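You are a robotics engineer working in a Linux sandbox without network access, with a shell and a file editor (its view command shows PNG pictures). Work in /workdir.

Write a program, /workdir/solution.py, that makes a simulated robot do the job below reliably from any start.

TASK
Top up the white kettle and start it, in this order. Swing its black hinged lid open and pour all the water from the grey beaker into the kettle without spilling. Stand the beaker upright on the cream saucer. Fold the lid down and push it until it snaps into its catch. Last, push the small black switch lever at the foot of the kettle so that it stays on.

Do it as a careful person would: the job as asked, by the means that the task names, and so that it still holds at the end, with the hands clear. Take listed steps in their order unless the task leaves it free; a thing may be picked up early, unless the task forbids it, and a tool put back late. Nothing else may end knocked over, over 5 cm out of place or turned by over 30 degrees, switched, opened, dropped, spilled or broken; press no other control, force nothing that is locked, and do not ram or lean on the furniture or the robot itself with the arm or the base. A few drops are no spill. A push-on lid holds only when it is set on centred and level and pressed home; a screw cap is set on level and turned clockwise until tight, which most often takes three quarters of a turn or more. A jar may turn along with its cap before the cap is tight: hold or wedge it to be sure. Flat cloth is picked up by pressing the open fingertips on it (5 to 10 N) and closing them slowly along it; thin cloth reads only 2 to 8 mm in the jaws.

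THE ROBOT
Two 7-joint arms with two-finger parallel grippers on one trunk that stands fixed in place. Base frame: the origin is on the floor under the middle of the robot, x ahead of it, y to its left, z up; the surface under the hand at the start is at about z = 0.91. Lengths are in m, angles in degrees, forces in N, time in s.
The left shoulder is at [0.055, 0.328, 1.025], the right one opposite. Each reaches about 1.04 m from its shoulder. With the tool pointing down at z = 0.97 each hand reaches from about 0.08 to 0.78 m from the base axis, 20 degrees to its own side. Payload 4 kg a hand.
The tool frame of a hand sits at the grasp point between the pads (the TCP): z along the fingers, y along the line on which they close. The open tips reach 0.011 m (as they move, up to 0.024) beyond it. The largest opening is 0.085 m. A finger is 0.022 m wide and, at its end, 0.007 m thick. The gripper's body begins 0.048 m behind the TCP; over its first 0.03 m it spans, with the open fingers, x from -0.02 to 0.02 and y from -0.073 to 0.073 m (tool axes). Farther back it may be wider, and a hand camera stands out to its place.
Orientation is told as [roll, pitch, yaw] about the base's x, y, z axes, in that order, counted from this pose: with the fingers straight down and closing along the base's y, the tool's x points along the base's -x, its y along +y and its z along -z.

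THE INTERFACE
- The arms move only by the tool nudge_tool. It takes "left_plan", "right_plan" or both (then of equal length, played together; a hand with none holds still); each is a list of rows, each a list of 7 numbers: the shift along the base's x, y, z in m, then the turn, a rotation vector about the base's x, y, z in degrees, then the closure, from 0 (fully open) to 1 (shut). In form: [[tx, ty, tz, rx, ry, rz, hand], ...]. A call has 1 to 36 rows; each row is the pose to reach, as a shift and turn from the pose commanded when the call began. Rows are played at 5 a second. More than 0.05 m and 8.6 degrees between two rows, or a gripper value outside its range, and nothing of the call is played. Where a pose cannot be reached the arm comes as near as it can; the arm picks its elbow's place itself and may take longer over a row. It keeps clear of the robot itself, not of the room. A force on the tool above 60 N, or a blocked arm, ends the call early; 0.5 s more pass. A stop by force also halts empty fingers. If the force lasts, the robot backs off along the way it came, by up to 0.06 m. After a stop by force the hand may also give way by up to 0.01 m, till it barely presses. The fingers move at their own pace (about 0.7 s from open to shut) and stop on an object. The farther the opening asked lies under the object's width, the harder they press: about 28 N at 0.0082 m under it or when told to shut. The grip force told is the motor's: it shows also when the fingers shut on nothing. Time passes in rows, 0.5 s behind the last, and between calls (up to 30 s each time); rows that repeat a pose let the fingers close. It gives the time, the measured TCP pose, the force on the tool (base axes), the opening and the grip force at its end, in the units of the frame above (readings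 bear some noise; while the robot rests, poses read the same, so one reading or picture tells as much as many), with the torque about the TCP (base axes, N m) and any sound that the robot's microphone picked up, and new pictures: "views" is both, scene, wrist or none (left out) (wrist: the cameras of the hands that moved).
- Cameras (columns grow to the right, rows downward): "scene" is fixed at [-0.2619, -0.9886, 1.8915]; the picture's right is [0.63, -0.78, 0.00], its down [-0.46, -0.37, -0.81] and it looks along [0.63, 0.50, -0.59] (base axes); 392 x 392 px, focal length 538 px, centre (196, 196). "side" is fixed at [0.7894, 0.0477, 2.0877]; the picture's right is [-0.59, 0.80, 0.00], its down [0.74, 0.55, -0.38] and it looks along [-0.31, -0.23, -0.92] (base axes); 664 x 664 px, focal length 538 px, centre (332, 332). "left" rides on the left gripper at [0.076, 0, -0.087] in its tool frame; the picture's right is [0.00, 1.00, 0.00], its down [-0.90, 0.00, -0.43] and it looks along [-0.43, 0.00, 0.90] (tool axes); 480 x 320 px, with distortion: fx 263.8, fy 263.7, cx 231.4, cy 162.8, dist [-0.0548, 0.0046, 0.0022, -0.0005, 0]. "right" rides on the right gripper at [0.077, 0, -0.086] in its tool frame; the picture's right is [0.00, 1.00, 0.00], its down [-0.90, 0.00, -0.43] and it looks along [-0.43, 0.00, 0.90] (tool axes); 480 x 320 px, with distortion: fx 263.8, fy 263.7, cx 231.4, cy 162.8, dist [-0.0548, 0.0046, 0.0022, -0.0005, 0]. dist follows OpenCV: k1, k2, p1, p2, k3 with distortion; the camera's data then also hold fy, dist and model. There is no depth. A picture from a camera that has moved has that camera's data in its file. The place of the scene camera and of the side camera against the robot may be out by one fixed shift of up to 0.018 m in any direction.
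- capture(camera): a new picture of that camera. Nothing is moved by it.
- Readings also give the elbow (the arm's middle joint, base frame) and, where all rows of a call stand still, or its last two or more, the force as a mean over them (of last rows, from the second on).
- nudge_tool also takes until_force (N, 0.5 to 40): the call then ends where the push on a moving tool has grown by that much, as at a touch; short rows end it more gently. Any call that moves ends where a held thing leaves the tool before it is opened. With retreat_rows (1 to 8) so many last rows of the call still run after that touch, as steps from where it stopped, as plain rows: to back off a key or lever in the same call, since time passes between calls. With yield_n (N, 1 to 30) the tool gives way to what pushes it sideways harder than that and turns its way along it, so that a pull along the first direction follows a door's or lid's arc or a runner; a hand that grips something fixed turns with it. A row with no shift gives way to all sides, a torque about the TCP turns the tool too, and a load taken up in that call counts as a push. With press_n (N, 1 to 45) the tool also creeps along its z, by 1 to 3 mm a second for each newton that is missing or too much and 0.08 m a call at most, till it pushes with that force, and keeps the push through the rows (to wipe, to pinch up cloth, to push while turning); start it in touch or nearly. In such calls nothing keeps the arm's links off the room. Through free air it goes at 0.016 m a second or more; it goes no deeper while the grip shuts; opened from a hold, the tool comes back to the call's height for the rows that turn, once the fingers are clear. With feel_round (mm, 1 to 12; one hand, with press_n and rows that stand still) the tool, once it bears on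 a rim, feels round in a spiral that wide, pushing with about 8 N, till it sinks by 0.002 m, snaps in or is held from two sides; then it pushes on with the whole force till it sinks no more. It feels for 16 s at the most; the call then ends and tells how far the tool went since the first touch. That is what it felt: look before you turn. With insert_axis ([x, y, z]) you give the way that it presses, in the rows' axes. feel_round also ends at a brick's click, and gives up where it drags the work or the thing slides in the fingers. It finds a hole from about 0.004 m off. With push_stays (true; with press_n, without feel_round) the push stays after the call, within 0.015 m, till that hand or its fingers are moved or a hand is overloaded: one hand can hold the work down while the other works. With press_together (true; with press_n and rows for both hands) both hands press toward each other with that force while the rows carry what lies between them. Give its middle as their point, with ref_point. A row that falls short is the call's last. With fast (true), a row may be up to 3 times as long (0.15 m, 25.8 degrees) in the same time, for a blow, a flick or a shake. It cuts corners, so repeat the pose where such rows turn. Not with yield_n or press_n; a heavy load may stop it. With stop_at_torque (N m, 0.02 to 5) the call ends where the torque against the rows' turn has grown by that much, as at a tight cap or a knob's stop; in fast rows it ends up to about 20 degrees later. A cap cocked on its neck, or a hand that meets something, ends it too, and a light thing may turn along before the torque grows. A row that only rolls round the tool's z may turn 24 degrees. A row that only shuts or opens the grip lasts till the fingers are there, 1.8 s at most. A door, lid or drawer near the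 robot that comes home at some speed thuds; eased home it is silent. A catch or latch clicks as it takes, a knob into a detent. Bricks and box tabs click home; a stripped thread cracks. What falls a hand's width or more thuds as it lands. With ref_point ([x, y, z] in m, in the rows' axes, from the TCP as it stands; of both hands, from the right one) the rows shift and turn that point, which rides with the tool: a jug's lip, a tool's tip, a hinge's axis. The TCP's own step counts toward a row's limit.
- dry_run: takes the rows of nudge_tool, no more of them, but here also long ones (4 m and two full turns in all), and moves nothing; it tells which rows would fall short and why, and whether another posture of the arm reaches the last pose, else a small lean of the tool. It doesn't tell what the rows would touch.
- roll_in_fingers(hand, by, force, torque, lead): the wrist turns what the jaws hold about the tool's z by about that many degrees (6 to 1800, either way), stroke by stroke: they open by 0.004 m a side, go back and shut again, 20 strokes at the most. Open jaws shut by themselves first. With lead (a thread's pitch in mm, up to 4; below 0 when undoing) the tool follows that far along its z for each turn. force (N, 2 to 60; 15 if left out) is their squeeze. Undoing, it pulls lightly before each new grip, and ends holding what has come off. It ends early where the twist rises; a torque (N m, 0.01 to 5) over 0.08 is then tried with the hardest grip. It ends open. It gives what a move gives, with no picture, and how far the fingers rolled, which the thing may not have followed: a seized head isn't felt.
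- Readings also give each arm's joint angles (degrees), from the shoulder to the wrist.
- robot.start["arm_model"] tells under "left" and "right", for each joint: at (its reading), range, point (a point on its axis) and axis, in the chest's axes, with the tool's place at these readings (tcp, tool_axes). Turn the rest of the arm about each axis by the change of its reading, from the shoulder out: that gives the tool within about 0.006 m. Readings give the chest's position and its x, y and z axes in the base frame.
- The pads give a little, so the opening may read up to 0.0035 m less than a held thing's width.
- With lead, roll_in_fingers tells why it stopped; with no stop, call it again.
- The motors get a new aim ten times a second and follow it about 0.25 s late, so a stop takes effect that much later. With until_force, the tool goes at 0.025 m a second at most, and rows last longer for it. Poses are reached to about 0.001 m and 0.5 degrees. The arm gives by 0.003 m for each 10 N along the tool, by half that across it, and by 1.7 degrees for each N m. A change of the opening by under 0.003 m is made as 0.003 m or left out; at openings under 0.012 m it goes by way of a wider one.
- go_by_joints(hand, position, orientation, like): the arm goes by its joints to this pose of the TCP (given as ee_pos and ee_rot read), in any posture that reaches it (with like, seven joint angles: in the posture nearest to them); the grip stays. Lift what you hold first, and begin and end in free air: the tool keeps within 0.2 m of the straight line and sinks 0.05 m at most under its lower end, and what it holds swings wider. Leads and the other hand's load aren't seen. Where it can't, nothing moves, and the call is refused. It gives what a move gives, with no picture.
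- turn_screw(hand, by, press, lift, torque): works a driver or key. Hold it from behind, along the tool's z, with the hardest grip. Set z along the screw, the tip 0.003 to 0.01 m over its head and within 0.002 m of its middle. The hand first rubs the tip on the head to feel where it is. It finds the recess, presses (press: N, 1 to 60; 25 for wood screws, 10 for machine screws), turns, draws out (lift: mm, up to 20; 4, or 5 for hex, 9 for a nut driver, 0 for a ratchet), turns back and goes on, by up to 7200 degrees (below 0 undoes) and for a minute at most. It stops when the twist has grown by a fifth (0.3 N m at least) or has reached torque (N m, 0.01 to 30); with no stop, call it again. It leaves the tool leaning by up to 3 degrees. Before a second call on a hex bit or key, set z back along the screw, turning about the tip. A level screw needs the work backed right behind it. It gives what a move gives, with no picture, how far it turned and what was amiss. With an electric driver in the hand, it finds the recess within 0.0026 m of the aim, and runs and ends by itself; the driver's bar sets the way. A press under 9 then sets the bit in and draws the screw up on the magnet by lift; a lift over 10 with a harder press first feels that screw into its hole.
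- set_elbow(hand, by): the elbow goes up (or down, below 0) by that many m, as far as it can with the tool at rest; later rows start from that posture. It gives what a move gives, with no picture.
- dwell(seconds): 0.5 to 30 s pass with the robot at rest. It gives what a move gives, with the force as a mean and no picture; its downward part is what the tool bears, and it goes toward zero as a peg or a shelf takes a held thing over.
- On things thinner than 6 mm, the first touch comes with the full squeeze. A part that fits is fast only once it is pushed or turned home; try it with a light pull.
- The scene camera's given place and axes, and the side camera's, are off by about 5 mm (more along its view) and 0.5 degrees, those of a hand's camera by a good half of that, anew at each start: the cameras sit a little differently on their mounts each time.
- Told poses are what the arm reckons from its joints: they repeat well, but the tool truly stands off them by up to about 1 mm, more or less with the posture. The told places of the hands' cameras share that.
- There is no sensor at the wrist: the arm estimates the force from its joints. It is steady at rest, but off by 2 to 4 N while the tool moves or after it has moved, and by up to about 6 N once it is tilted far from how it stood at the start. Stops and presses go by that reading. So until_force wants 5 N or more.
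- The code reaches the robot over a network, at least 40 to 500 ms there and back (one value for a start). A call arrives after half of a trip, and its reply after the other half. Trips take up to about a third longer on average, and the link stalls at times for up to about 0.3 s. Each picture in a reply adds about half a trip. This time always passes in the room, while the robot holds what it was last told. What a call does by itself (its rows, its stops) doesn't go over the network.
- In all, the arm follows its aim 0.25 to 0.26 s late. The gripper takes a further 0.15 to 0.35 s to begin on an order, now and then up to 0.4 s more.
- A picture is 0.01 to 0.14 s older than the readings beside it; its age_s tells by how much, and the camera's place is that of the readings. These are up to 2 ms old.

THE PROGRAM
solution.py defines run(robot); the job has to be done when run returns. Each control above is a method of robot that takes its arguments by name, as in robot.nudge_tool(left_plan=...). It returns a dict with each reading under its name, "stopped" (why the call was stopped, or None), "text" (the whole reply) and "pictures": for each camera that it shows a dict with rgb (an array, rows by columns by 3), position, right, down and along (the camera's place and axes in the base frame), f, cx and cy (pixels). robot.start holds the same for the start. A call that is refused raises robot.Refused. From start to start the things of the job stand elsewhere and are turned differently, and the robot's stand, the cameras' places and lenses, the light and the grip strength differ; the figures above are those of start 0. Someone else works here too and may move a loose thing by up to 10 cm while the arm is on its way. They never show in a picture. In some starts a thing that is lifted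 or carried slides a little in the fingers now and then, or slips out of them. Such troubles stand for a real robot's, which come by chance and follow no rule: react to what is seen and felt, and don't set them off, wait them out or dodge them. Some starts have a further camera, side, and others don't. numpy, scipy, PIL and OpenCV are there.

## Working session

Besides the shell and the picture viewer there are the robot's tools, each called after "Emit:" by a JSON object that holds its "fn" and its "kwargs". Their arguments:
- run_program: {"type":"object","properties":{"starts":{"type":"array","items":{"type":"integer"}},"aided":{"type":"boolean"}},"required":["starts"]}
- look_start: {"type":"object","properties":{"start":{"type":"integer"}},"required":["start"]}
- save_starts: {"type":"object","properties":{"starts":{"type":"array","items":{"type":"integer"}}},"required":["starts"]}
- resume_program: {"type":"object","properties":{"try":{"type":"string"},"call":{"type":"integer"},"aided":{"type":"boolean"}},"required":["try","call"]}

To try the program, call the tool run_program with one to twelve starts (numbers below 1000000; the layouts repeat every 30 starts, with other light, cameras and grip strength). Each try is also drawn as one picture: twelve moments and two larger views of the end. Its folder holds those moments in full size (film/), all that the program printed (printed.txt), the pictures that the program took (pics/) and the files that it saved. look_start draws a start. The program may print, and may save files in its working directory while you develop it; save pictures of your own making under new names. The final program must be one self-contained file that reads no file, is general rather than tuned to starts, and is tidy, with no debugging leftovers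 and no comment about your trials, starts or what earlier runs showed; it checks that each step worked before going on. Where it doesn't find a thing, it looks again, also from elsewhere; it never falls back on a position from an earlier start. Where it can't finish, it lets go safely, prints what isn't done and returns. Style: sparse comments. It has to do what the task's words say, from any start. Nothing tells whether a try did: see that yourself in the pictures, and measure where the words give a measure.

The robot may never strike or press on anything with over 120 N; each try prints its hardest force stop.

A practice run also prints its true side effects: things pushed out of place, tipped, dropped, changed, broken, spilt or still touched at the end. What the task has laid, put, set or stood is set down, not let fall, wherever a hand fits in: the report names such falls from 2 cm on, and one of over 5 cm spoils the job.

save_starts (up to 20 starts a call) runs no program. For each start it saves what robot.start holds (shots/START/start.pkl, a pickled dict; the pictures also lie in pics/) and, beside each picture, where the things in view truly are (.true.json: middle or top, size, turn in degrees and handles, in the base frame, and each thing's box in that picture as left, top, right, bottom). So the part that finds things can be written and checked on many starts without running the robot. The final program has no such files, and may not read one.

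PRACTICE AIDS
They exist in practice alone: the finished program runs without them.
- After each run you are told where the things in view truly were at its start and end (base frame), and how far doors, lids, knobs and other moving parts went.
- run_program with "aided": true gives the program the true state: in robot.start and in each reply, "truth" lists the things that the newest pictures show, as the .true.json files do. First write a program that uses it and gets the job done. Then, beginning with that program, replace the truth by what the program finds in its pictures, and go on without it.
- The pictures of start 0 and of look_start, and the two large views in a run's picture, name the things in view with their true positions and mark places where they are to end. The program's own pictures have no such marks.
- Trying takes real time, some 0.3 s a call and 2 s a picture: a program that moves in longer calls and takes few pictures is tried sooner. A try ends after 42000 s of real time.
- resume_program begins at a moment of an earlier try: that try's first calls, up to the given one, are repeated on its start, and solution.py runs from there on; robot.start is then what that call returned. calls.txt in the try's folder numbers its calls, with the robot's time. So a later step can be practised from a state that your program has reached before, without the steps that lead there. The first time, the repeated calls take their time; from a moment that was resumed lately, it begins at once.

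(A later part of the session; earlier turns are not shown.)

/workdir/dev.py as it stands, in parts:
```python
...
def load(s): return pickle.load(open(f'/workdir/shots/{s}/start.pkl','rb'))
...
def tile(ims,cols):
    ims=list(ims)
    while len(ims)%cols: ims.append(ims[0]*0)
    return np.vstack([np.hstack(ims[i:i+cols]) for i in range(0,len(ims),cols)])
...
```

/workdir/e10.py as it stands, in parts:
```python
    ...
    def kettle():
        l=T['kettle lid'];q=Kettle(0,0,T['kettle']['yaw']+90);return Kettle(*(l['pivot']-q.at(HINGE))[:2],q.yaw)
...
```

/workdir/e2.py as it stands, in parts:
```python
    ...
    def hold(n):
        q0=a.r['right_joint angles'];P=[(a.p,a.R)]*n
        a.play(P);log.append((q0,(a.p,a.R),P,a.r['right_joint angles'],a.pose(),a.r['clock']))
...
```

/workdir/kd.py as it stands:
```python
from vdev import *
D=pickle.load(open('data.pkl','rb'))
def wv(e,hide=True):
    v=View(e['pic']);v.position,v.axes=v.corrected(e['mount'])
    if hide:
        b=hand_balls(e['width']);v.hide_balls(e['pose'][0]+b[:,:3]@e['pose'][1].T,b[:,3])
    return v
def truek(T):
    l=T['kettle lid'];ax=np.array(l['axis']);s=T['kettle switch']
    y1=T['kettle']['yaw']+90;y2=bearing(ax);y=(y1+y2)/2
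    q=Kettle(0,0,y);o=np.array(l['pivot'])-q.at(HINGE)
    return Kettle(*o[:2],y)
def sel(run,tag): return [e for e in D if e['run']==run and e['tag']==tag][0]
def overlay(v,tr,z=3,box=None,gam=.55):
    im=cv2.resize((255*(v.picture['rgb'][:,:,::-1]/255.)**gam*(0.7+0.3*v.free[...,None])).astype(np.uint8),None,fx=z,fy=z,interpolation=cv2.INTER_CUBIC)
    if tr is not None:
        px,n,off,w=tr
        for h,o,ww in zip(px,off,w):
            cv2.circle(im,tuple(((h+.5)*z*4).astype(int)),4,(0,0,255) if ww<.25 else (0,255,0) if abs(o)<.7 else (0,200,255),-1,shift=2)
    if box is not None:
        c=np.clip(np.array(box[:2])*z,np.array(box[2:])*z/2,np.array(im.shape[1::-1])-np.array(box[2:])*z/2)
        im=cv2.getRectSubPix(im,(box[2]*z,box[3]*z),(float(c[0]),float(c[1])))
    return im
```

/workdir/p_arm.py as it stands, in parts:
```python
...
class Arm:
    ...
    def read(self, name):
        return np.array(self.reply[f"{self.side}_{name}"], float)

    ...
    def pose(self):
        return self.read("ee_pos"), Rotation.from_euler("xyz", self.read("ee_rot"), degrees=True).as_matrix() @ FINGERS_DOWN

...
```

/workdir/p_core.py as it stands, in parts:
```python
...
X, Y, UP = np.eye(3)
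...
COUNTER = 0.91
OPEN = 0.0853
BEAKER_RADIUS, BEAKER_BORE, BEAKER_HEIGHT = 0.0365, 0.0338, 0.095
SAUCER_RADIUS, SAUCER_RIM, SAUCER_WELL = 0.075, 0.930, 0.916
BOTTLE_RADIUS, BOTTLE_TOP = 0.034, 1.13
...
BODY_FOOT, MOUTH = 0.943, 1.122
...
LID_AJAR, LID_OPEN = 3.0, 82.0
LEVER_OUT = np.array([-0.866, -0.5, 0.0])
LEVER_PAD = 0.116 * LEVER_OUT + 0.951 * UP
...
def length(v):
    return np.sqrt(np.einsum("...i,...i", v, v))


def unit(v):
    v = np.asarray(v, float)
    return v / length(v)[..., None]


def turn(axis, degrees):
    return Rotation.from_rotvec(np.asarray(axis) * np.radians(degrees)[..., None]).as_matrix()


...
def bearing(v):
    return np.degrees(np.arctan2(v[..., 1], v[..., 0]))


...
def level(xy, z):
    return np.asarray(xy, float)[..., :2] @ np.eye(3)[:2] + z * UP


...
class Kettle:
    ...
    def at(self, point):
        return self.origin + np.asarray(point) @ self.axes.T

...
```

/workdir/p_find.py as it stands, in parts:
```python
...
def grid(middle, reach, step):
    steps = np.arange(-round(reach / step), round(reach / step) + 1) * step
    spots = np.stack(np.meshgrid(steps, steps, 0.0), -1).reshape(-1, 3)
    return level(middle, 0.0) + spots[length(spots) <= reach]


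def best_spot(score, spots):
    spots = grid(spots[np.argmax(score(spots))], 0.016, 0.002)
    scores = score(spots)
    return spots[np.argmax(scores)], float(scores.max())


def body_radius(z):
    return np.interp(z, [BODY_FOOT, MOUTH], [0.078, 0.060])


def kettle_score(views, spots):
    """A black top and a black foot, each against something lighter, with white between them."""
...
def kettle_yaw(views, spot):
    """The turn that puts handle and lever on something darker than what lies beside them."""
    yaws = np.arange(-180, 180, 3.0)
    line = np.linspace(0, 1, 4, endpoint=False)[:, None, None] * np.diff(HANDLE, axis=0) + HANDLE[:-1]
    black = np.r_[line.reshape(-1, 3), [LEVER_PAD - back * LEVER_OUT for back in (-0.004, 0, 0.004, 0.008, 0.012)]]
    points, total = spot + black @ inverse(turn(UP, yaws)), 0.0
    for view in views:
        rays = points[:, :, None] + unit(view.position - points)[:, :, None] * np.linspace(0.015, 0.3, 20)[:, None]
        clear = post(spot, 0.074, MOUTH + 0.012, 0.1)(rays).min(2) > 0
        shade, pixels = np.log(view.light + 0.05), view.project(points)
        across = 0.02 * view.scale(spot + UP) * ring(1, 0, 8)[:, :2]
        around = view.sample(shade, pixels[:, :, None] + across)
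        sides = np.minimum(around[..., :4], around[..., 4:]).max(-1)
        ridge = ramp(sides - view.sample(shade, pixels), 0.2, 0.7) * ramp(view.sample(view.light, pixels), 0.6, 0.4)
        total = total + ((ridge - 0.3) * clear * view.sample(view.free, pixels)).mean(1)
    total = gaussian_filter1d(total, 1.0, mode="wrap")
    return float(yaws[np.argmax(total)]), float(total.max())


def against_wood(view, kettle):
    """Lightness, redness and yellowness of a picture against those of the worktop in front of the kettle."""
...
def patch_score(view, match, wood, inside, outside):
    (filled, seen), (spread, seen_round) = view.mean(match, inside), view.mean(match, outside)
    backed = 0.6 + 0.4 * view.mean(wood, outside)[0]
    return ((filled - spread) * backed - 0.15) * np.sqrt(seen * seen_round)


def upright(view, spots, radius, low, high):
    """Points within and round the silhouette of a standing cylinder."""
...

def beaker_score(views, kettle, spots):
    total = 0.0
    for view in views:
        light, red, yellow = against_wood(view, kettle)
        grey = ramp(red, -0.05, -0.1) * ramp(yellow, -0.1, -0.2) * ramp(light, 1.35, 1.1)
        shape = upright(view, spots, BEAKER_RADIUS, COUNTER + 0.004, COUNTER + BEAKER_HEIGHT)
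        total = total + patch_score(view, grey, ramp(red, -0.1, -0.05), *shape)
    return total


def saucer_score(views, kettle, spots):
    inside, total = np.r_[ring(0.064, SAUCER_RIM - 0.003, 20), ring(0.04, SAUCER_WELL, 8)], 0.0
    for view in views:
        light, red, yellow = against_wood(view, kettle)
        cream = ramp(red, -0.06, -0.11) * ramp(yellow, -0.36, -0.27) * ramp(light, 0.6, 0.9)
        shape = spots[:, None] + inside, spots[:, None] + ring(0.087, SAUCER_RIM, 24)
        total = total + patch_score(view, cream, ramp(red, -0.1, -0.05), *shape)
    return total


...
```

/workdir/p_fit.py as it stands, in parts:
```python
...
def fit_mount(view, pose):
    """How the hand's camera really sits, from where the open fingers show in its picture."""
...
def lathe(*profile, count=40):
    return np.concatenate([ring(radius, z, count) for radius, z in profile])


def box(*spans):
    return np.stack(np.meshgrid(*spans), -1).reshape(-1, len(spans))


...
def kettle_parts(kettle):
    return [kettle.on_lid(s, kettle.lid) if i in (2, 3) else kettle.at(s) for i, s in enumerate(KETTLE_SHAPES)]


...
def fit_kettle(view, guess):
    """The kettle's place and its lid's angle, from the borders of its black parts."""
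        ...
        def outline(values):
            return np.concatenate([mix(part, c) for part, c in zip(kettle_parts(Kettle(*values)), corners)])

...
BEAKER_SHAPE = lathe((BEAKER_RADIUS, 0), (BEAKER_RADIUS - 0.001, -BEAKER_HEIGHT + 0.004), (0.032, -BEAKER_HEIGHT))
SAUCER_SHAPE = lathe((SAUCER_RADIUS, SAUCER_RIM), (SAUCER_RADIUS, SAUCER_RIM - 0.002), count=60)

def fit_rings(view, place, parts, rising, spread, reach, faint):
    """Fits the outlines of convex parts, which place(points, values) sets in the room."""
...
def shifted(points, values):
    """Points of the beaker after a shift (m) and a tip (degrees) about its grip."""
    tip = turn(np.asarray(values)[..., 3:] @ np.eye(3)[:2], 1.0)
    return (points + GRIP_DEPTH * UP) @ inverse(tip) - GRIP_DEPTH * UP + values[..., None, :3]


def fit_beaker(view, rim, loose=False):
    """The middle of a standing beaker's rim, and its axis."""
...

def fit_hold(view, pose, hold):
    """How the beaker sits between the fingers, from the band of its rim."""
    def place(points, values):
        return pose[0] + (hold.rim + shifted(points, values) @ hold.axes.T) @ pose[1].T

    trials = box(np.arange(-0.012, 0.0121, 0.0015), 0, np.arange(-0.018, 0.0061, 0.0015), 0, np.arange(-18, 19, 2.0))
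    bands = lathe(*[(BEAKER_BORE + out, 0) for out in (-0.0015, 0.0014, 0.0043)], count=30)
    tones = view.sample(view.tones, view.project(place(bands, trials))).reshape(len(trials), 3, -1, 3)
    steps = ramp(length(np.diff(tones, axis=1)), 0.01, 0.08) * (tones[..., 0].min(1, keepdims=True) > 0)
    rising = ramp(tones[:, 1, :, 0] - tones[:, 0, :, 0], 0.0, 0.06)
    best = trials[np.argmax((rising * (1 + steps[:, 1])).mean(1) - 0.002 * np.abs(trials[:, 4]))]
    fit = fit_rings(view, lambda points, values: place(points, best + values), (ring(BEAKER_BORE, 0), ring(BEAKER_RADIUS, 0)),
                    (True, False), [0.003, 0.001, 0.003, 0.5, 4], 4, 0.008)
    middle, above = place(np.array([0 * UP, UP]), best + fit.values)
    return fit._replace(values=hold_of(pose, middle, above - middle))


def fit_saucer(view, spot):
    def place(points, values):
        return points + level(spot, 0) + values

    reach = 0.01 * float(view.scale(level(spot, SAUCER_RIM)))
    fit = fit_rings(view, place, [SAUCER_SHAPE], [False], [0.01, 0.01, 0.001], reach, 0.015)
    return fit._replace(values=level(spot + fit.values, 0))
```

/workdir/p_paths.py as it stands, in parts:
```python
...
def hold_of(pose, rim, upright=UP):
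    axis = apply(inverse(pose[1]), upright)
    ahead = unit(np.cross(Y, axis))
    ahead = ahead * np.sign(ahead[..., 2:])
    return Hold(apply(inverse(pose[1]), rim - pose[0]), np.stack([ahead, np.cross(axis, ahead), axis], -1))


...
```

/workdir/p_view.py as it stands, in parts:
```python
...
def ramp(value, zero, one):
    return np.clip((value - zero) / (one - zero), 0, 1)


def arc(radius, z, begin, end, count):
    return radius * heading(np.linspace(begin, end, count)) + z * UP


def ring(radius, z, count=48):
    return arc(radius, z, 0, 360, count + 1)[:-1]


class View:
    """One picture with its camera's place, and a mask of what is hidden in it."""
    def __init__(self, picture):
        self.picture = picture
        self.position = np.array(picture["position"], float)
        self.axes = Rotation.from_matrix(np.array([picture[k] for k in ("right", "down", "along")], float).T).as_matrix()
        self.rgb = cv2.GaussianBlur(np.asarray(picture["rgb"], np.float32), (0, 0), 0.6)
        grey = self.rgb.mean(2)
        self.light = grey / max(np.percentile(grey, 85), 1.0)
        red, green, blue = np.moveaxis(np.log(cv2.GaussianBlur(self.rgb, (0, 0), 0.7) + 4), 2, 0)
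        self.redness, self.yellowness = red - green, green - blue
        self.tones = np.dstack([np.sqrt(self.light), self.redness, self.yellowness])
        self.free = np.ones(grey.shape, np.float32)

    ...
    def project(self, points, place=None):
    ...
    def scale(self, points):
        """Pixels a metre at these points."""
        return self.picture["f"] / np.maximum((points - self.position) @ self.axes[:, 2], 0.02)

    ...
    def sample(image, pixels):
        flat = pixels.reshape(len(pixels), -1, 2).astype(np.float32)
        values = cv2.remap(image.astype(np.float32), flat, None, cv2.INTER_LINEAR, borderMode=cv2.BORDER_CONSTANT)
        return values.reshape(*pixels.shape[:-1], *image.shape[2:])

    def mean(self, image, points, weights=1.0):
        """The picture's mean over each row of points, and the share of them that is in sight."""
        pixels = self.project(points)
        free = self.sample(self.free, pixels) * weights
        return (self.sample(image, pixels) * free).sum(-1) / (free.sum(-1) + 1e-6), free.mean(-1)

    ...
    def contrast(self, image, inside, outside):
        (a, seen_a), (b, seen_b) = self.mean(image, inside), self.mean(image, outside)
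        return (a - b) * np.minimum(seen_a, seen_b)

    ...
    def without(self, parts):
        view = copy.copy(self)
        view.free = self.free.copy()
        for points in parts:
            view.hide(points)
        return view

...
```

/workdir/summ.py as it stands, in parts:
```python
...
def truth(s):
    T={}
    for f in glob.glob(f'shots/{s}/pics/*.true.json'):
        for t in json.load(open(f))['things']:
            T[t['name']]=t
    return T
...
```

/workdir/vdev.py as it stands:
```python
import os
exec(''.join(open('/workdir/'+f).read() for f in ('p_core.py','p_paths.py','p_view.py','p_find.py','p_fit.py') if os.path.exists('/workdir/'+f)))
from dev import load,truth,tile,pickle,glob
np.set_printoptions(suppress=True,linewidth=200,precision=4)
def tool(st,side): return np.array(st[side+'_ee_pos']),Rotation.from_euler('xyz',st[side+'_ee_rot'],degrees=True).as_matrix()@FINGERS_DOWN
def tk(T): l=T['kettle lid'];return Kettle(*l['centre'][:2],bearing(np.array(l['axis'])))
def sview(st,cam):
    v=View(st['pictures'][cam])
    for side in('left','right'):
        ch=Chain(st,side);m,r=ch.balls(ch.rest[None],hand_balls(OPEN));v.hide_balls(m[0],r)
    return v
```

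View /workdir/v/a.png

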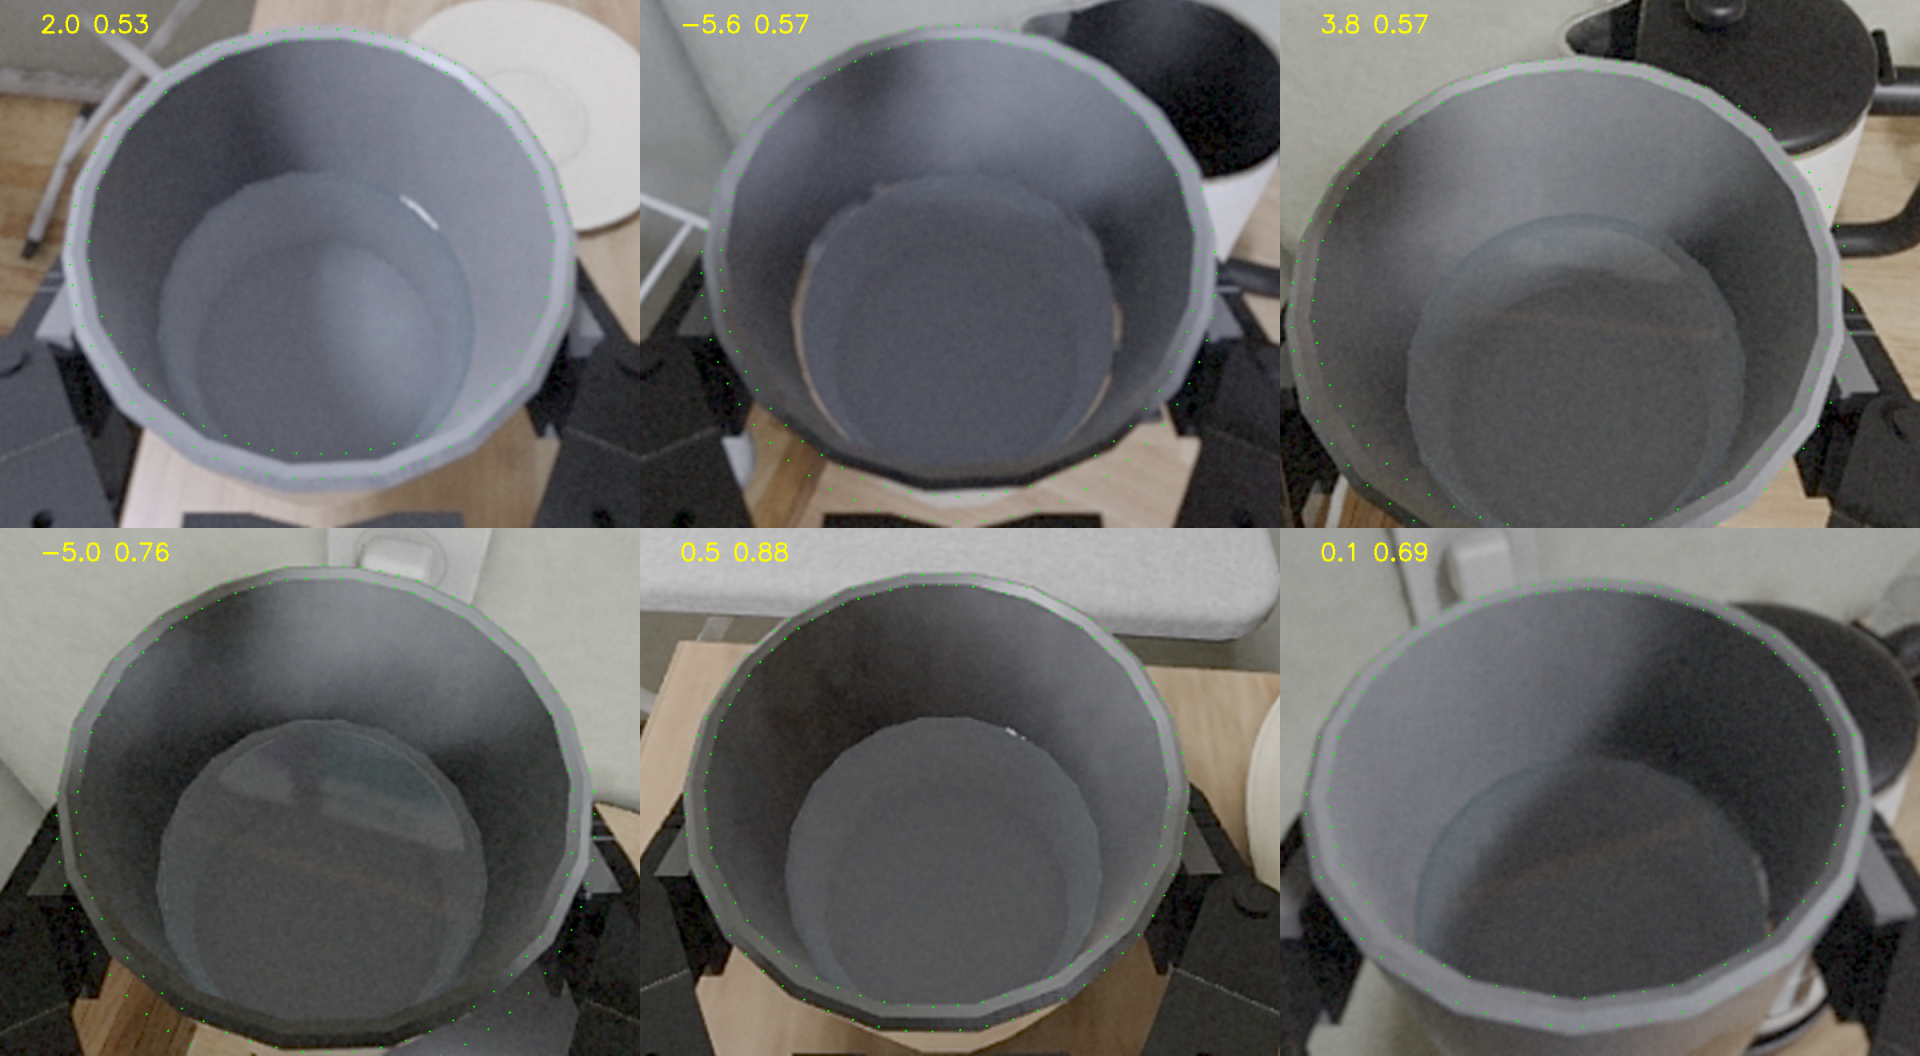

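```bash
cd /workdir && export OMP_NUM_THREADS=1 OPENBLAS_NUM_THREADS=1 && python - <<'E'
s=open('p_fit.py').read()
a=s.index('def fit_hold');b=s.index('def fit_saucer')
s=s[:a]+'''def fit_hold(view, pose, hold):
    """How the beaker sits between the fingers, from the inner edge of its rim and the outline of its bead."""
    def place(points, values):
        return pose[0] + (hold.rim + shifted(points, values) @ hold.axes.T) @ pose[1].T

    parts, across = (ring(BEAKER_BORE, 0), BEAKER_BEAD), []
    for part in parts:
        points = mix(part, view.outline(place(part, np.zeros(5)), 12)[0])
        across.append([points + side * unit(points * [1, 1, 0]) for side in (-0.0009, 0.0009)])
    trials = box(np.arange(-0.012, 0.0121, 0.0012), 0, np.arange(-0.018, 0.0061, 0.0012), 0, np.arange(-18, 19, 2.0))
    inner, outer = (view.sample(view.tones, view.project(place(side, trials))) for side in np.concatenate(across, 1))
    steps = ramp(length(outer - inner), 0.01, 0.1) * (outer[..., 0] > 0)
    best = trials[np.argmax(steps.mean(1) - 0.002 * np.abs(trials[:, 4]))]
    fit = fit_rings(view, lambda points, values: place(points, best + values), parts, (False, False),
                    [0.003, 0.001, 0.003, 0.5, 4], 3, 0.006)
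    middle, above = place(np.array([0 * UP, UP]), best + fit.values)
    return fit._replace(values=hold_of(pose, middle, above - middle))


'''+s[b:]
s=s.replace("SAUCER_SHAPE = ","BEAKER_BEAD = lathe((BEAKER_RADIUS, 0), (BEAKER_RADIUS, -0.005))\nSAUCER_SHAPE = ")
open('p_fit.py','w').write(s)
E
cat > t7.py <<'E'
from kd import *
import time,vdev,sys
for hb in(.004,.005,.006):
  vdev.BEAKER_BEAD=lathe((BEAKER_RADIUS,0),(BEAKER_RADIUS,-hb))
  rng=np.random.default_rng(1);R=[];t0=time.time()
  for run in sorted({e['run'] for e in D if e['run'][:3] in('009','006')}):
    g=sel(run,'at');h=hold_of(g['pose'],np.array(g['T']['ceramic beaker']['centre'])+BEAKER_HEIGHT/2*UP);s=''
    for tag in('at','grip','lift','front','ready','over'):
        e=sel(run,tag)
        if e['width']<.06: continue
        v=wv(e,0);off=rng.uniform(-1,1,5)*[.005,.0005,.004,0,8]
        m,ab=h.rim+shifted(np.array([0*UP,UP]),off)@h.axes.T
        f=fit_hold(v,e['pose'],hold_of((0*UP,np.eye(3)),m,ab-m))
        H=f.values;r=(H.rim-h.rim)@h.axes*1000;t=np.degrees((H.axes[:,2]@h.axes)[0]);R.append([*r,t,f.share])
        s+=' | %.1f %.1f %.1f %.1f (%.2f)'%(*r,t,f.share)
    if hb==.005: print(run[4:],s)
  print(hb,np.median(R,0),np.std(R,0),(time.time()-t0)/len(R))
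E
python t7.py
```

```text
0.004 [ 0.4426 -0.0398 -0.425   0.4235  0.7781] [0.8117 0.4418 1.2745 2.1661 0.0992] 0.1595665454864502
start0  | 0.5 -0.5 0.7 1.8 (0.69) | -2.2 0.2 2.6 -0.6 (0.56) | 1.4 0.0 0.7 1.7 (0.71) | -0.7 -0.9 -0.3 -2.3 (0.67) | 0.9 -1.0 -0.9 -0.5 (0.81) | 1.3 -0.4 1.6 3.1 (0.58)
start1  | -0.2 -0.3 2.6 6.3 (0.56) | 0.1 -0.7 2.5 6.3 (0.56) | 0.3 0.4 0.4 4.1 (0.55) | 1.5 0.1 1.5 7.9 (0.59) | 0.6 0.9 -0.7 4.2 (0.86) | 0.9 0.2 -0.8 4.9 (0.82)
start14  | 0.1 -0.1 -0.7 -0.4 (0.77) | 0.2 -0.7 -0.3 0.2 (0.81) | 0.4 -0.7 -0.2 0.3 (0.78) | 1.7 -0.0 -0.5 0.2 (0.71) | 1.5 0.2 -0.6 0.3 (0.74) | 0.5 -0.6 -0.5 -0.0 (0.79)
start15  | 0.0 -0.4 0.8 0.5 (0.82) | 0.4 -0.3 0.7 0.6 (0.85) | 0.5 -0.3 0.5 0.5 (0.86) | 1.3 -0.1 -0.0 0.4 (0.89) | 1.1 -0.1 -0.5 0.3 (0.89) | 0.9 -0.7 0.2 0.8 (0.84)
start17  | -0.0 0.0 -1.1 -0.1 (0.77) | 0.5 -0.0 -1.2 0.0 (0.79) | 0.5 0.1 -1.2 -0.1 (0.74) | 0.7 0.1 -0.7 1.1 (0.69) | 0.1 -0.1 -1.2 1.1 (0.79) | -1.4 -0.0 -1.4 -0.9 (0.64)
start24  | 0.1 0.3 -0.1 0.2 (0.83) | -0.5 -0.0 2.9 3.2 (0.59) | 0.7 0.5 0.8 0.9 (0.84) | -0.3 0.5 1.0 1.3 (0.74) | 0.0 0.6 0.7 0.5 (0.79) | 0.7 0.3 0.6 0.5 (0.77)
start29  | -1.8 0.0 -1.1 -2.6 (0.69) | -1.6 0.7 -1.2 -2.4 (0.73) | 0.2 0.4 -1.5 0.2 (0.79) | -0.9 -0.1 0.8 2.9 (0.67) | -0.2 0.9 -1.1 0.8 (0.93) | -0.0 0.8 -1.1 0.6 (0.86)
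start3  | 1.0 0.1 -2.5 -2.3 (0.57) | 0.5 -0.2 -0.9 -0.6 (0.67) | 1.2 0.3 -1.3 -1.2 (0.57) | 0.7 -0.2 -1.4 0.0 (0.72) | 0.3 0.1 -1.0 0.2 (0.73) | 1.4 0.3 -2.7 0.1 (0.72)
start9  | -0.0 -0.0 -0.7 0.2 (0.88) | 0.4 0.1 -1.0 0.5 (0.89)
0.005 [ 0.3901  0.0021 -0.5129  0.386   0.7547] [0.8365 0.4341 1.2441 2.142  0.1042] 0.15541990280151366
0.006 [ 0.4233  0.0065 -0.5344  0.4006  0.7531] [0.8682 0.4365 1.2785 2.1592 0.1071] 0.16281834602355957
```

```bash
cd /workdir && export OMP_NUM_THREADS=1 OPENBLAS_NUM_THREADS=1 && python - <<'E'
s=open('p_fit.py').read()
a=s.index('def fit_hold');b=s.index('def fit_saucer')
s=s[:a]+'''def in_hand(pose, hold, points):
    return pose[0] + (hold.rim + points @ hold.axes.T) @ pose[1].T


def fit_hold(view, pose, hold):
    """How the beaker sits between the fingers: the shift and tip that put most of its rim on edges."""
    pixels = np.stack(np.meshgrid(*map(np.arange, view.light.shape[::-1])), -1)
    outward = unit(pixels - view.project(in_hand(pose, hold, 0 * UP)) + 1e-6)
    strength = length(view.sample(view.tones, pixels + outward) - view.sample(view.tones, pixels - outward))
    strength /= cv2.dilate(strength, np.ones((5, 5), np.uint8)) + FAINT
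    edges = cv2.GaussianBlur(strength ** 2, (0, 0), BLUR)
    points = np.r_[ring(BEAKER_BORE, 0), ring(BEAKER_RADIUS, 0), arc(BEAKER_RADIUS, -BEAD, 135, 225, 13)]
    rng, span = np.random.default_rng(0), np.array([0.01, 0.001, 0.01, 0.5, 15])
    trials = rng.uniform(-1, 1, (4000, 5)) * np.linspace(0, 1, 4000)[:, None] ** 0.5
    for spread in (0.12, 0.08, 0.05, 0.03, 0.02):
        scores = view.sample(edges, view.project(in_hand(pose, hold, shifted(points, trials * span)))).mean(1)
        best = trials[np.argsort(0.02 * length(trials) - scores)[:30]]
        trials = np.r_[best, np.repeat(best, 30, 0) + rng.normal(size=(900, 5)) * spread * [1, 4, 1, 4, 1]]
    middle, above = in_hand(pose, hold, shifted(np.array([0 * UP, UP]), best[0] * span))
    return Fit(hold_of(pose, middle, above - middle), float(scores.max()), len(points))


'''+s[b:]
s=s.replace("BEAKER_BEAD = lathe((BEAKER_RADIUS, 0), (BEAKER_RADIUS, -0.005))\n","FAINT,BLUR,BEAD=0.02,0.7,0.005\n")
open('p_fit.py','w').write(s)
E
cat > t7.py <<'E'
from kd import *
import time,vdev,sys
for i,par in enumerate(((.02,.7,.005),(.01,.7,.005),(.04,.7,.005),(.02,1.2,.005),(.02,.7,.0035),(.02,.7,.0065))):
  vdev.FAINT,vdev.BLUR,vdev.BEAD=par
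  rng=np.random.default_rng(1);R=[];t0=time.time()
  for run in sorted({e['run'] for e in D if e['run'][:3] in('009','006')}):
    g=sel(run,'at');h=hold_of(g['pose'],np.array(g['T']['ceramic beaker']['centre'])+BEAKER_HEIGHT/2*UP);s=''
    for tag in('at','grip','lift','front','ready','over'):
        e=sel(run,tag)
        if e['width']<.06: continue
        v=wv(e,0);off=rng.uniform(-1,1,5)*[.004,.0005,.004,0,7]
        m,ab=h.rim+shifted(np.array([0*UP,UP]),off)@h.axes.T
        f=fit_hold(v,e['pose'],hold_of((0*UP,np.eye(3)),m,ab-m))
        H=f.values;r=(H.rim-h.rim)@h.axes*1000;t=np.degrees((H.axes[:,2]@h.axes)[0])
        if not(run in('009_start1','009_start17') and tag in('front','ready','over')): R.append([*r,t,f.share])
        s+=' | %.1f %.1f %.1f %.1f (%.2f)'%(*r,t,f.share)
    if i==0: print(run[4:],s)
  print(par,np.median(R,0),np.std(R,0),(time.time()-t0)/len(R))
E
python t7.py
```

```text
start0  | 0.0 -0.9 -0.5 -0.7 (0.44) | 0.8 -1.2 0.1 1.0 (0.45) | 1.3 -0.1 0.2 0.6 (0.43) | 0.9 -1.1 -0.4 0.5 (0.45) | 1.0 -1.1 -0.5 0.6 (0.44) | 1.5 -1.0 -0.1 0.4 (0.47)
start1  | -2.3 -0.4 2.8 3.0 (0.29) | 1.1 -0.3 -4.3 -2.8 (0.29) | -0.2 1.2 -1.1 0.7 (0.35) | 3.4 -0.3 0.8 10.0 (0.30) | 0.4 0.8 -0.9 3.6 (0.35) | 0.9 0.4 -1.1 4.4 (0.34)
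start14  | -0.4 -0.2 -0.3 -0.1 (0.41) | 0.1 -0.8 -0.6 -0.4 (0.42) | 0.2 -0.8 -0.2 -0.0 (0.37) | 0.5 -0.7 0.0 -0.6 (0.37) | 0.2 -0.3 -0.2 -0.3 (0.37) | 0.3 -0.5 -0.4 -0.2 (0.42)
start15  | 0.0 -0.5 0.6 0.3 (0.42) | 0.3 -0.3 0.5 0.3 (0.42) | 0.4 -0.3 0.2 0.1 (0.40) | 1.2 -0.0 -0.1 0.4 (0.43) | 1.1 -0.1 -0.7 0.2 (0.41) | 0.7 -0.6 0.0 0.3 (0.39)
start17  | -0.4 0.2 -0.8 0.4 (0.43) | 0.4 -0.1 -1.3 -0.2 (0.44) | 0.3 0.1 -1.1 -0.3 (0.40) | 0.1 -0.1 -1.0 0.1 (0.38) | 0.9 0.0 -1.1 2.2 (0.37) | 0.9 -0.1 -1.3 2.5 (0.39)
start24  | -0.0 0.3 -0.1 0.3 (0.45) | 0.3 0.9 0.8 0.7 (0.44) | 0.5 0.6 0.8 0.8 (0.45) | -0.5 0.5 1.1 0.9 (0.38) | -0.2 0.6 1.1 1.0 (0.38) | 0.6 0.3 0.6 0.5 (0.42)
start29  | -0.5 0.1 -0.7 0.8 (0.44) | -0.0 0.8 -1.3 0.9 (0.44) | -0.1 0.3 -0.8 1.1 (0.43) | -0.4 0.9 -1.2 0.3 (0.43) | -0.2 0.9 -1.5 -0.0 (0.42) | -0.1 0.9 -1.3 -0.0 (0.40)
start3  | -0.5 -0.6 -0.8 -0.6 (0.44) | 0.1 -0.2 -0.9 -0.4 (0.44) | 0.2 -0.1 -0.5 -0.4 (0.42) | 0.1 -0.5 -0.8 0.6 (0.37) | -0.1 -0.0 -0.9 -0.1 (0.38) | 0.7 0.2 -2.0 0.5 (0.36)
start9  | -0.2 -0.1 -0.7 0.5 (0.47) | 0.3 0.2 -0.9 0.8 (0.47)
(0.02, 0.7, 0.005) [ 0.2262 -0.12   -0.4955  0.3295  0.4217] [0.6343 0.5911 1.0304 0.7756 0.0403] 0.09042767503044823
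(0.01, 0.7, 0.005) [ 0.3071 -0.1135 -0.4585  0.2568  0.4645] [0.8284 0.6159 0.7778 1.6602 0.0386] 0.08966854485598477
(0.04, 0.7, 0.005) [ 0.1691 -0.0917 -0.5618  0.3778  0.3574] [0.7    0.6058 0.9331 0.7335 0.0365] 0.09274701096794823
(0.02, 1.2, 0.005) [ 0.192  -0.0436 -0.4636  0.1588  0.3598] [0.8564 0.6023 0.789  1.6429 0.0324] 0.0864058949730613
(0.02, 0.7, 0.0035) [ 0.2598 -0.1022 -0.5642  0.3117  0.4291] [0.5656 0.609  0.8503 0.784  0.0377] 0.0900259559804743
(0.02, 0.7, 0.0065) [ 0.1451 -0.0623 -0.4174  0.27    0.421 ] [0.7781 0.6269 0.8867 0.8648 0.0371] 0.08446779576214877
```

```bash
cd /workdir && export OMP_NUM_THREADS=1 OPENBLAS_NUM_THREADS=1 && python - <<'E'
s=open('p_fit.py').read()
s=s.replace("FAINT,BLUR,BEAD=0.02,0.7,0.005\n","").replace("+ FAINT","+ 0.025").replace("(0, 0), BLUR)","(0, 0), 0.7)").replace("-BEAD,","-0.004,")
s=s.replace("scores = view.sample(edges, view.project(in_hand(pose, hold, shifted(points, trials * span)))).mean(1)","scores = view.mean(edges, in_hand(pose, hold, shifted(points, trials * span)))[0]")
s=s.replace('''def fit_saucer''','''def water_line(view, pose, hold):
    """How clearly a level line shows on the far inner wall of the upright beaker in the hand."""
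    wall = np.array([arc(BEAKER_BORE - 0.02 * depth, -depth, -65, 65, 120) for depth in np.arange(0.01, 0.086, 0.001)])
    tones = view.sample(view.tones, view.project(in_hand(pose, hold, wall))).reshape(len(wall), 20, 6, 3).mean(2)
    steps = length(tones[2:] - tones[:-2])
    steps = np.maximum(steps[:-1], steps[1:])
    profile = np.percentile(steps, 35, axis=1)
    return float(profile.max() / np.median(profile))


def fit_saucer''')
open('p_fit.py','w').write(s)
s=open('p_view.py').read()
s=s.replace("self.free = np.ones(grey.shape, np.float32)","self.free = np.pad(np.ones_like(grey[3:-3, 3:-3]), 3)")
open('p_view.py','w').write(s)
E
cat > t7.py <<'E'
from kd import *
rng=np.random.default_rng(1)
for run in sorted({e['run'] for e in D if e['run'][:3] in('009','006')}):
    g=sel(run,'at');h=hold_of(g['pose'],np.array(g['T']['ceramic beaker']['centre'])+BEAKER_HEIGHT/2*UP);s=''
    for tag in('at','grip','lift','front','ready','untilt','over','touch'):
        e=sel(run,tag)
        if e['width']<.06: s+=' none %.2f'%fit_hold(wv(e,0),e['pose'],h).share;continue
        v=wv(e,0);off=rng.uniform(-1,1,5)*[.004,.0005,.004,0,7]
        m,ab=h.rim+shifted(np.array([0*UP,UP]),off)@h.axes.T
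        f=fit_hold(v,e['pose'],hold_of((0*UP,np.eye(3)),m,ab-m))
        H=f.values;r=(H.rim-h.rim)@h.axes*1000;t=np.degrees((H.axes[:,2]@h.axes)[0])
        s+=' | %.1f (%.2f) W%.1f'%(t,f.share,water_line(v,e['pose'],H))
    print(run[4:],s)
E
python t7.py
```

```text
start0  | -1.5 (0.42) W5.7 | 0.9 (0.43) W5.6 | 1.1 (0.42) W6.6 | -0.0 (0.43) W2.1 | 0.6 (0.42) W5.0 | 0.3 (0.41) W1.6 | 0.9 (0.45) W2.3 | 0.6 (0.43) W2.3
start1  | -1.1 (0.44) W3.6 | -1.4 (0.43) W4.0 | 0.9 (0.41) W3.9 | -0.1 (0.38) W4.2 | 4.0 (0.38) W3.6 | 4.1 (0.38) W4.8 | 4.8 (0.37) W5.6 | 4.8 (0.37) W4.9
start14  | -0.5 (0.40) W4.4 | -0.5 (0.41) W4.4 | -0.4 (0.36) W4.9 | -0.3 (0.36) W5.0 | -0.8 (0.35) W4.9 | -0.3 (0.36) W6.0 | -0.2 (0.40) W4.3 | -0.0 (0.42) W5.9
start15  | 0.3 (0.42) W5.4 | -0.6 (0.43) W5.3 | 0.3 (0.40) W6.1 | 0.6 (0.42) W3.7 | 0.4 (0.39) W5.4 | 0.4 (0.42) W3.7 | -0.4 (0.38) W5.2 | -0.0 (0.37) W4.6
start17  | 0.0 (0.41) W4.6 | 0.0 (0.41) W4.3 | -0.1 (0.39) W4.3 | 0.0 (0.37) W6.2 | 2.4 (0.35) W6.0 | 2.9 (0.36) W5.5 | 2.6 (0.38) W4.7 | 2.4 (0.39) W6.7
start24  | 0.6 (0.43) W3.9 | 0.5 (0.43) W4.0 | 1.0 (0.44) W3.8 | 1.4 (0.36) W4.1 | 1.0 (0.37) W4.3 | 0.9 (0.37) W5.0 | 0.5 (0.41) W4.1 | 0.3 (0.39) W4.2
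start29  | 0.7 (0.42) W11.8 | 0.9 (0.42) W11.7 | 0.8 (0.41) W7.1 | 0.5 (0.42) W5.3 | -0.0 (0.40) W4.1 | -0.4 (0.41) W5.0 | 0.2 (0.39) W6.7 | -13.4 (0.20) W2.2
start3  | 0.0 (0.43) W3.6 | 0.0 (0.43) W3.3 | 0.3 (0.41) W4.0 | 0.3 (0.34) W4.5 | -1.3 (0.35) W4.1 | 0.5 (0.35) W4.4 | -3.6 (0.33) W3.7 | 0.2 (0.35) W3.5
start9  | 0.6 (0.46) W2.8 | 0.8 (0.46) W2.7 none 0.21 none 0.23 none 0.18 none 0.23 none 0.22 none 0.20
```

```bash
cd /workdir && export OMP_NUM_THREADS=1 OPENBLAS_NUM_THREADS=1 && python - <<'E'
s=open('p_fit.py').read()
s=s.replace('''    steps = np.maximum(steps[:-1], steps[1:])
    profile = np.percentile(steps, 35, axis=1)
    return float(profile.max() / np.median(profile))''','''    profile = np.median(np.maximum(steps[:-1], steps[1:]), axis=1)
    return float((profile[5:-5] / np.maximum(profile[:-10], profile[10:])).max())''')
open('p_fit.py','w').write(s)
E
python t7.py | sed -E 's/\| -?[0-9.]+ \([0-9.]+\)//g'
```

```text
start0   W5.5  W6.8  W6.3  W1.4  W2.3  W1.2  W1.4  W1.5
start1   W2.1  W2.4  W2.2  W3.2  W2.4  W3.1  W3.3  W3.5
start14   W5.5  W5.1  W6.7  W4.3  W4.9  W4.8  W2.7  W3.2
start15   W2.9  W2.6  W3.5  W2.5  W3.1  W2.4  W3.9  W3.4
start17   W1.5  W1.7  W3.4  W4.5  W3.9  W3.8  W2.9  W4.6
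start24   W3.3  W3.2  W3.3  W2.8  W3.2  W2.8  W2.8  W2.5
start29   W7.2  W6.8  W4.2  W3.6  W2.5  W3.0  W3.5  W1.3
start3   W3.9  W3.8  W4.6  W2.7  W2.5  W2.8  W2.4  W3.1
start9   W2.1  W2.3 none 0.21 none 0.23 none 0.18 none 0.23 none 0.22 none 0.20
```

```bash
cd /workdir && export OMP_NUM_THREADS=1 OPENBLAS_NUM_THREADS=1 && grep -E "^(at|grip|raise|lift|front) " runs/009_start9/printed.txt | cut -c1-400; cat > t9.py <<'E'
from kd import *
ims=[]
for tag in('grip','raise','lift'):
    e=sel('009_start9',tag);B=e['T']['ceramic beaker'];print(tag,e['pose'][0],e['width'],B['centre'],B['tilt'],(np.array(B['centre'])+[0,0,.0475]-e['pose'][0])@turn(UP,bearing(e['pose'][1][:,2])))
    ims.append(overlay(wv(e,0),None,1))
cv2.imwrite('v/a.png',tile(ims,3))
for e in D:
    if e['tag'] in('far3','prelever','on','end'):
        v=wv(e,0);k=truek(e['T']);P=k.at(0.108*LEVER_OUT+.948*UP)+grid([0,0],.01,.001);px=v.project(P)
        print(e['run'][4:],e['tag'],e['T']['kettle switch']['now'],'%.2f %.2f'%(v.sample(v.light,px).max(),np.percentile(-v.sample(v.yellowness,px),90)),end=' | ' if e['tag']!='end' else '\n')
E
python t9.py; grep -n "left the tool" -B2 -A3 runs/009_start9/calls.txt | cut -c1-300 | head
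```

```text
at t 56.3 lid 82.0 kyaw -135.0 sw 0.0 w 0.0853 inhand  tilt 0   
grip t 58.9 lid 82.0 kyaw -135.0 sw 0.0 w 0.0716 inhand [-12.782   0.207  10.452] tilt 0   
raise t 61.2 lid 82.0 kyaw -135.0 sw 0.0 w 0.0716 inhand [-13.01    0.472  11.255] tilt 0  ceramic beaker moved [ 0.  0. 14.]  
lift t 64.2 lid 82.0 kyaw -135.0 sw 0.0 w 0.0304 inhand  tilt 0  ceramic beaker moved [ 13.   8. -14.] stopped in row 8 (right hand): the held thing left the tool; the commanded pose is now the measured one stopped in row 8 (right hand): the held thing left the tool; the commanded pose is now the measured one
front t 69.5 lid 82.0 kyaw -135.0 sw 0.0 w 0.0 inhand  tilt 0   
grip [ 0.6064 -0.6089  0.9743] 0.0716 [0.608, -0.611, 0.958] 0 [ 0.0026 -0.0002  0.0312]
raise [ 0.6062 -0.6083  0.9889] 0.0716 [0.608, -0.611, 0.972] 0 [ 0.0032 -0.0005  0.0306]
lift [ 0.6065 -0.6093  1.0734] 0.0304 [0.621, -0.603, 0.958] 0 [ 0.0049  0.015  -0.0679]
start1 far3 0.0 0.09 -0.13 | start1 prelever 0.0 0.09 -0.09 | start1 on 14.0 2.00 0.72 | start1 end 14.0 1.86 0.57
start14 far3 0.0 0.14 -0.03 | start14 prelever 0.0 0.10 -0.13 | start14 on 14.0 2.12 0.81 | start14 end 14.0 2.24 0.31
start15 far3 0.0 0.12 -0.02 | start15 prelever 0.0 0.09 -0.07 | start15 on 14.0 1.90 0.67 | start15 end 14.0 1.88 0.37
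start17 far3 0.0 0.08 -0.05 | start17 prelever 0.0 0.08 -0.04 | start17 on 14.0 2.12 0.68 | start17 end 14.0 1.94 0.49
start24 far3 0.0 0.14 0.11 | start24 prelever 0.0 0.12 0.09 | start24 on 14.0 2.05 0.70 | start24 end 14.0 1.87 0.35
start29 far3 0.0 0.19 0.05 | start29 prelever 0.0 0.14 0.01 | start29 on 14.0 1.73 0.49 | start29 end 14.0 1.89 0.27
start3 far3 0.0 0.12 0.01 | start3 prelever 0.0 0.09 -0.02 | start3 on 14.0 2.30 0.74 | start3 end 14.0 1.93 0.42
start9 far3 0.0 0.09 0.00 | start9 prelever 0.0 0.10 0.01 | start9 on 14.0 2.01 0.74 | start9 end 14.0 1.92 0.53
start0 far3 0.0 0.09 0.06 | start0 prelever 0.0 0.09 0.09 | start0 on 14.0 1.91 0.72 | start0 end 14.0 1.66 0.54
```

View /workdir/v/a.png

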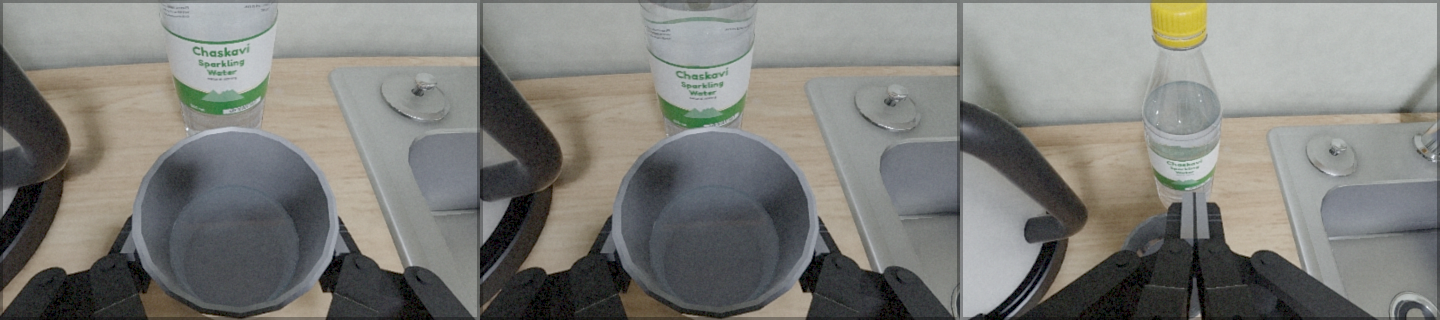

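```bash
cd /workdir && export OMP_NUM_THREADS=1 OPENBLAS_NUM_THREADS=1 && python - <<'E'
s=open('p_find.py').read()
a=s.index('def best_spot');b=s.index('def body_radius')
s=s[:a]+'''def peaks(score, spots, least, count=3):
    """The best spots, at least a beaker's width apart."""
    scores = score(spots)
    for _ in range(count):
        best = spots[np.argmax(scores)]
        if scores.max() < least:
            return
        near = grid(best, 0.016, 0.002)
        yield near[np.argmax(score(near))]
        scores[length(spots - best) < 2 * BEAKER_RADIUS] = -np.inf


'''+s[b:]
s=s.replace("return float(yaws[np.argmax(total)]), float(total.max())","return float(yaws[np.argmax(total)])")
s=s.replace("[BODY_FOOT, MOUTH], [0.078, 0.060])","[BODY_FOOT, MOUTH], [0.079, 0.060])")
s=s.replace('''def beaker_score(views, kettle, spots):
    total = 0.0
    for view in views:
        light, red, yellow = against_wood(view, kettle)
        grey = ramp(red, -0.05, -0.1) * ramp(yellow, -0.1, -0.2) * ramp(light, 1.35, 1.1)
        shape = upright(view, spots, BEAKER_RADIUS, COUNTER + 0.004, COUNTER + BEAKER_HEIGHT)
        total = total + patch_score(view, grey, ramp(red, -0.1, -0.05), *shape)
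    return total
''','''def beaker_score(view, kettle, spots):
    light, red, yellow = against_wood(view, kettle)
    grey = ramp(red, -0.05, -0.1) * ramp(yellow, -0.1, -0.2) * ramp(light, 1.35, 1.1)
    shape = upright(view, spots, BEAKER_RADIUS, COUNTER + 0.004, COUNTER + BEAKER_HEIGHT)
    return patch_score(view, grey, ramp(red, -0.1, -0.05), *shape)
''')
a=s.index('def saucer_score')
s=s[:a]+'''def saucer_score(view, kettle, spots):
    light, red, yellow = against_wood(view, kettle)
    cream = ramp(red, -0.06, -0.11) * ramp(yellow, -0.36, -0.27) * ramp(light, 0.6, 0.9)
    inside = np.r_[ring(0.064, SAUCER_RIM - 0.003, 20), ring(0.04, SAUCER_WELL, 8)]
    shape = spots[:, None] + inside, spots[:, None] + ring(0.087, SAUCER_RIM, 24)
    return patch_score(view, cream, ramp(red, -0.1, -0.05), *shape)


def bottle_score(view, kettle, spots):
    yellow = ramp(view.yellowness, 0.6, 0.9) * ramp(view.redness, 0.36, 0.24)
    return view.contrast(yellow, *upright(view, spots, 0.014, BOTTLE_TOP - 0.014, BOTTLE_TOP))


def likely_spots(score, view, kettle, least, count=3):
    """Places on the worktop round the kettle that look like the thing."""
    spots = grid(kettle.at([-0.18, -0.1, 0]), 0.45, 0.008)
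    spots = spots[(length(spots - level(kettle.origin, 0)) > 0.1) & ((spots - kettle.origin) @ kettle.axes[:, 0] < 0.17)]
    return peaks(lambda spots: score(view, kettle, spots), spots, least, count)
'''
open('p_find.py','w').write(s)
s=open('p_fit.py').read()
s+='''

def lamp_is_lit(view, kettle):
    pixels = view.project(kettle.at(LEVER_PAD - 0.008 * LEVER_OUT) + grid([0, 0], 0.01, 0.001))
    return view.sample(view.light, pixels).max() > 1.0 and np.percentile(view.sample(view.yellowness, pixels), 10) < -0.18


def find_kettle(view, near):
    """The kettle within a hand's width of a guess, with its lid either way."""
    spots = grid(near.origin, 0.1, 0.006)
    for spot in peaks(lambda spots: kettle_score([view], spots), spots, 0.3, 1):
        for yaw in (kettle_yaw([view], spot), near.yaw):
            for lid in (0.0, LID_OPEN, LID_OPEN / 2):
                fit = fit_kettle(view, Kettle(*spot[:2], yaw, lid=lid))
                if fit.share > 0.72 and fit.count > 120:
                    return Kettle(*fit.values)


def find_beaker(view, kettle, others):
    for spot in likely_spots(beaker_score, view.without(others), kettle, 0.05):
        fit = fit_beaker(view, level(spot, COUNTER + BEAKER_HEIGHT))
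        if fit.share > 0.72 and fit.count > 2 * 0.1 * view.scale(fit.values[0]) / 2.5:
            return level(fit.values[0], COUNTER + BEAKER_HEIGHT)


def find_saucer(view, kettle, others):
    view = view.without(others)
    for spot in likely_spots(saucer_score, view, kettle, 0.1):
        fit = fit_saucer(view, spot)
        if fit.share > 0.8 and fit.count > 0.17 * view.scale(level(spot, SAUCER_RIM)) / 2.5:
            return fit.values
'''
open('p_fit.py','w').write(s)
E
cat > t10.py <<'E'
from kd import *
import time
S=[]
for s in range(30):
    st=load(s);T=truth(s)
    for side in('left','right'):
        pose=tool(st,side);m=fit_mount(View(st['pictures'][side]),pose).values
        S.append(dict(run=f'shot{s}',tag=side,pic=st['pictures'][side],pose=pose,width=OPEN,T=T,mount=m))
t0=time.time();n=0;eb=[];es=[]
for e in S+[e for e in D if e['tag'] in('far','open','above','before','far3','closed','back','end')]:
    T=e['T']
    if 'ceramic beaker' not in T or 'saucer' not in T: continue
    k=truek(T) if 'kettle' in T else tk(T);k.lid=T['kettle lid']['now'];v=wv(e);n+=1
    B=np.array(T['ceramic beaker']['centre']);Sa=level(T['saucer']['centre'],0)
    if B[2]>1.4 or T['ceramic beaker']['tilt']>5: continue
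    others=kettle_parts(k)+[k.at([.06,-.217,0])+lathe((BOTTLE_RADIUS,COUNTER),(BOTTLE_RADIUS,1.06),(.016,BOTTLE_TOP))]
    b=find_beaker(v,k,others)
    vis=lambda P:v.sample(v.free,v.project(P)).mean()*(((P-v.position)@v.axes[:,2]).min()>0)
    vb=vis(B+BEAKER_SHAPE+.0475*UP);vs=vis(Sa+SAUCER_SHAPE)
    sa=find_saucer(v,k,others+([b+BEAKER_SHAPE*1.05] if b is not None else []))
    db=None if b is None else length(level(b-B,0))*1000;ds=None if sa is None else length(sa-Sa)*1000
    if db is not None: eb.append(db)
    if ds is not None: es.append(ds)
    if (db is None and vb>.8) or (db or 0)>5: print('B',e['run'],e['tag'],db,round(vb,2))
    if (ds is None and vs>.6) or (ds or 0)>5: print('S',e['run'],e['tag'],ds,round(vs,2))
print(n,(time.time()-t0)/n,len(eb),np.percentile(eb,[50,90]),len(es),np.percentile(es,[50,90]))
E
python t10.py
```

```text
S shot24 right None 0.71
S 009_start14 far3 None 0.78
B 009_start29 closed None 1.0
B 009_start29 far3 235.97645135319368 1.0
B 009_start29 end 236.1832531659476 1.0
140 0.12194325072424753 50 [1.2047 3.2381] 48 [1.2413 2.2433]
```

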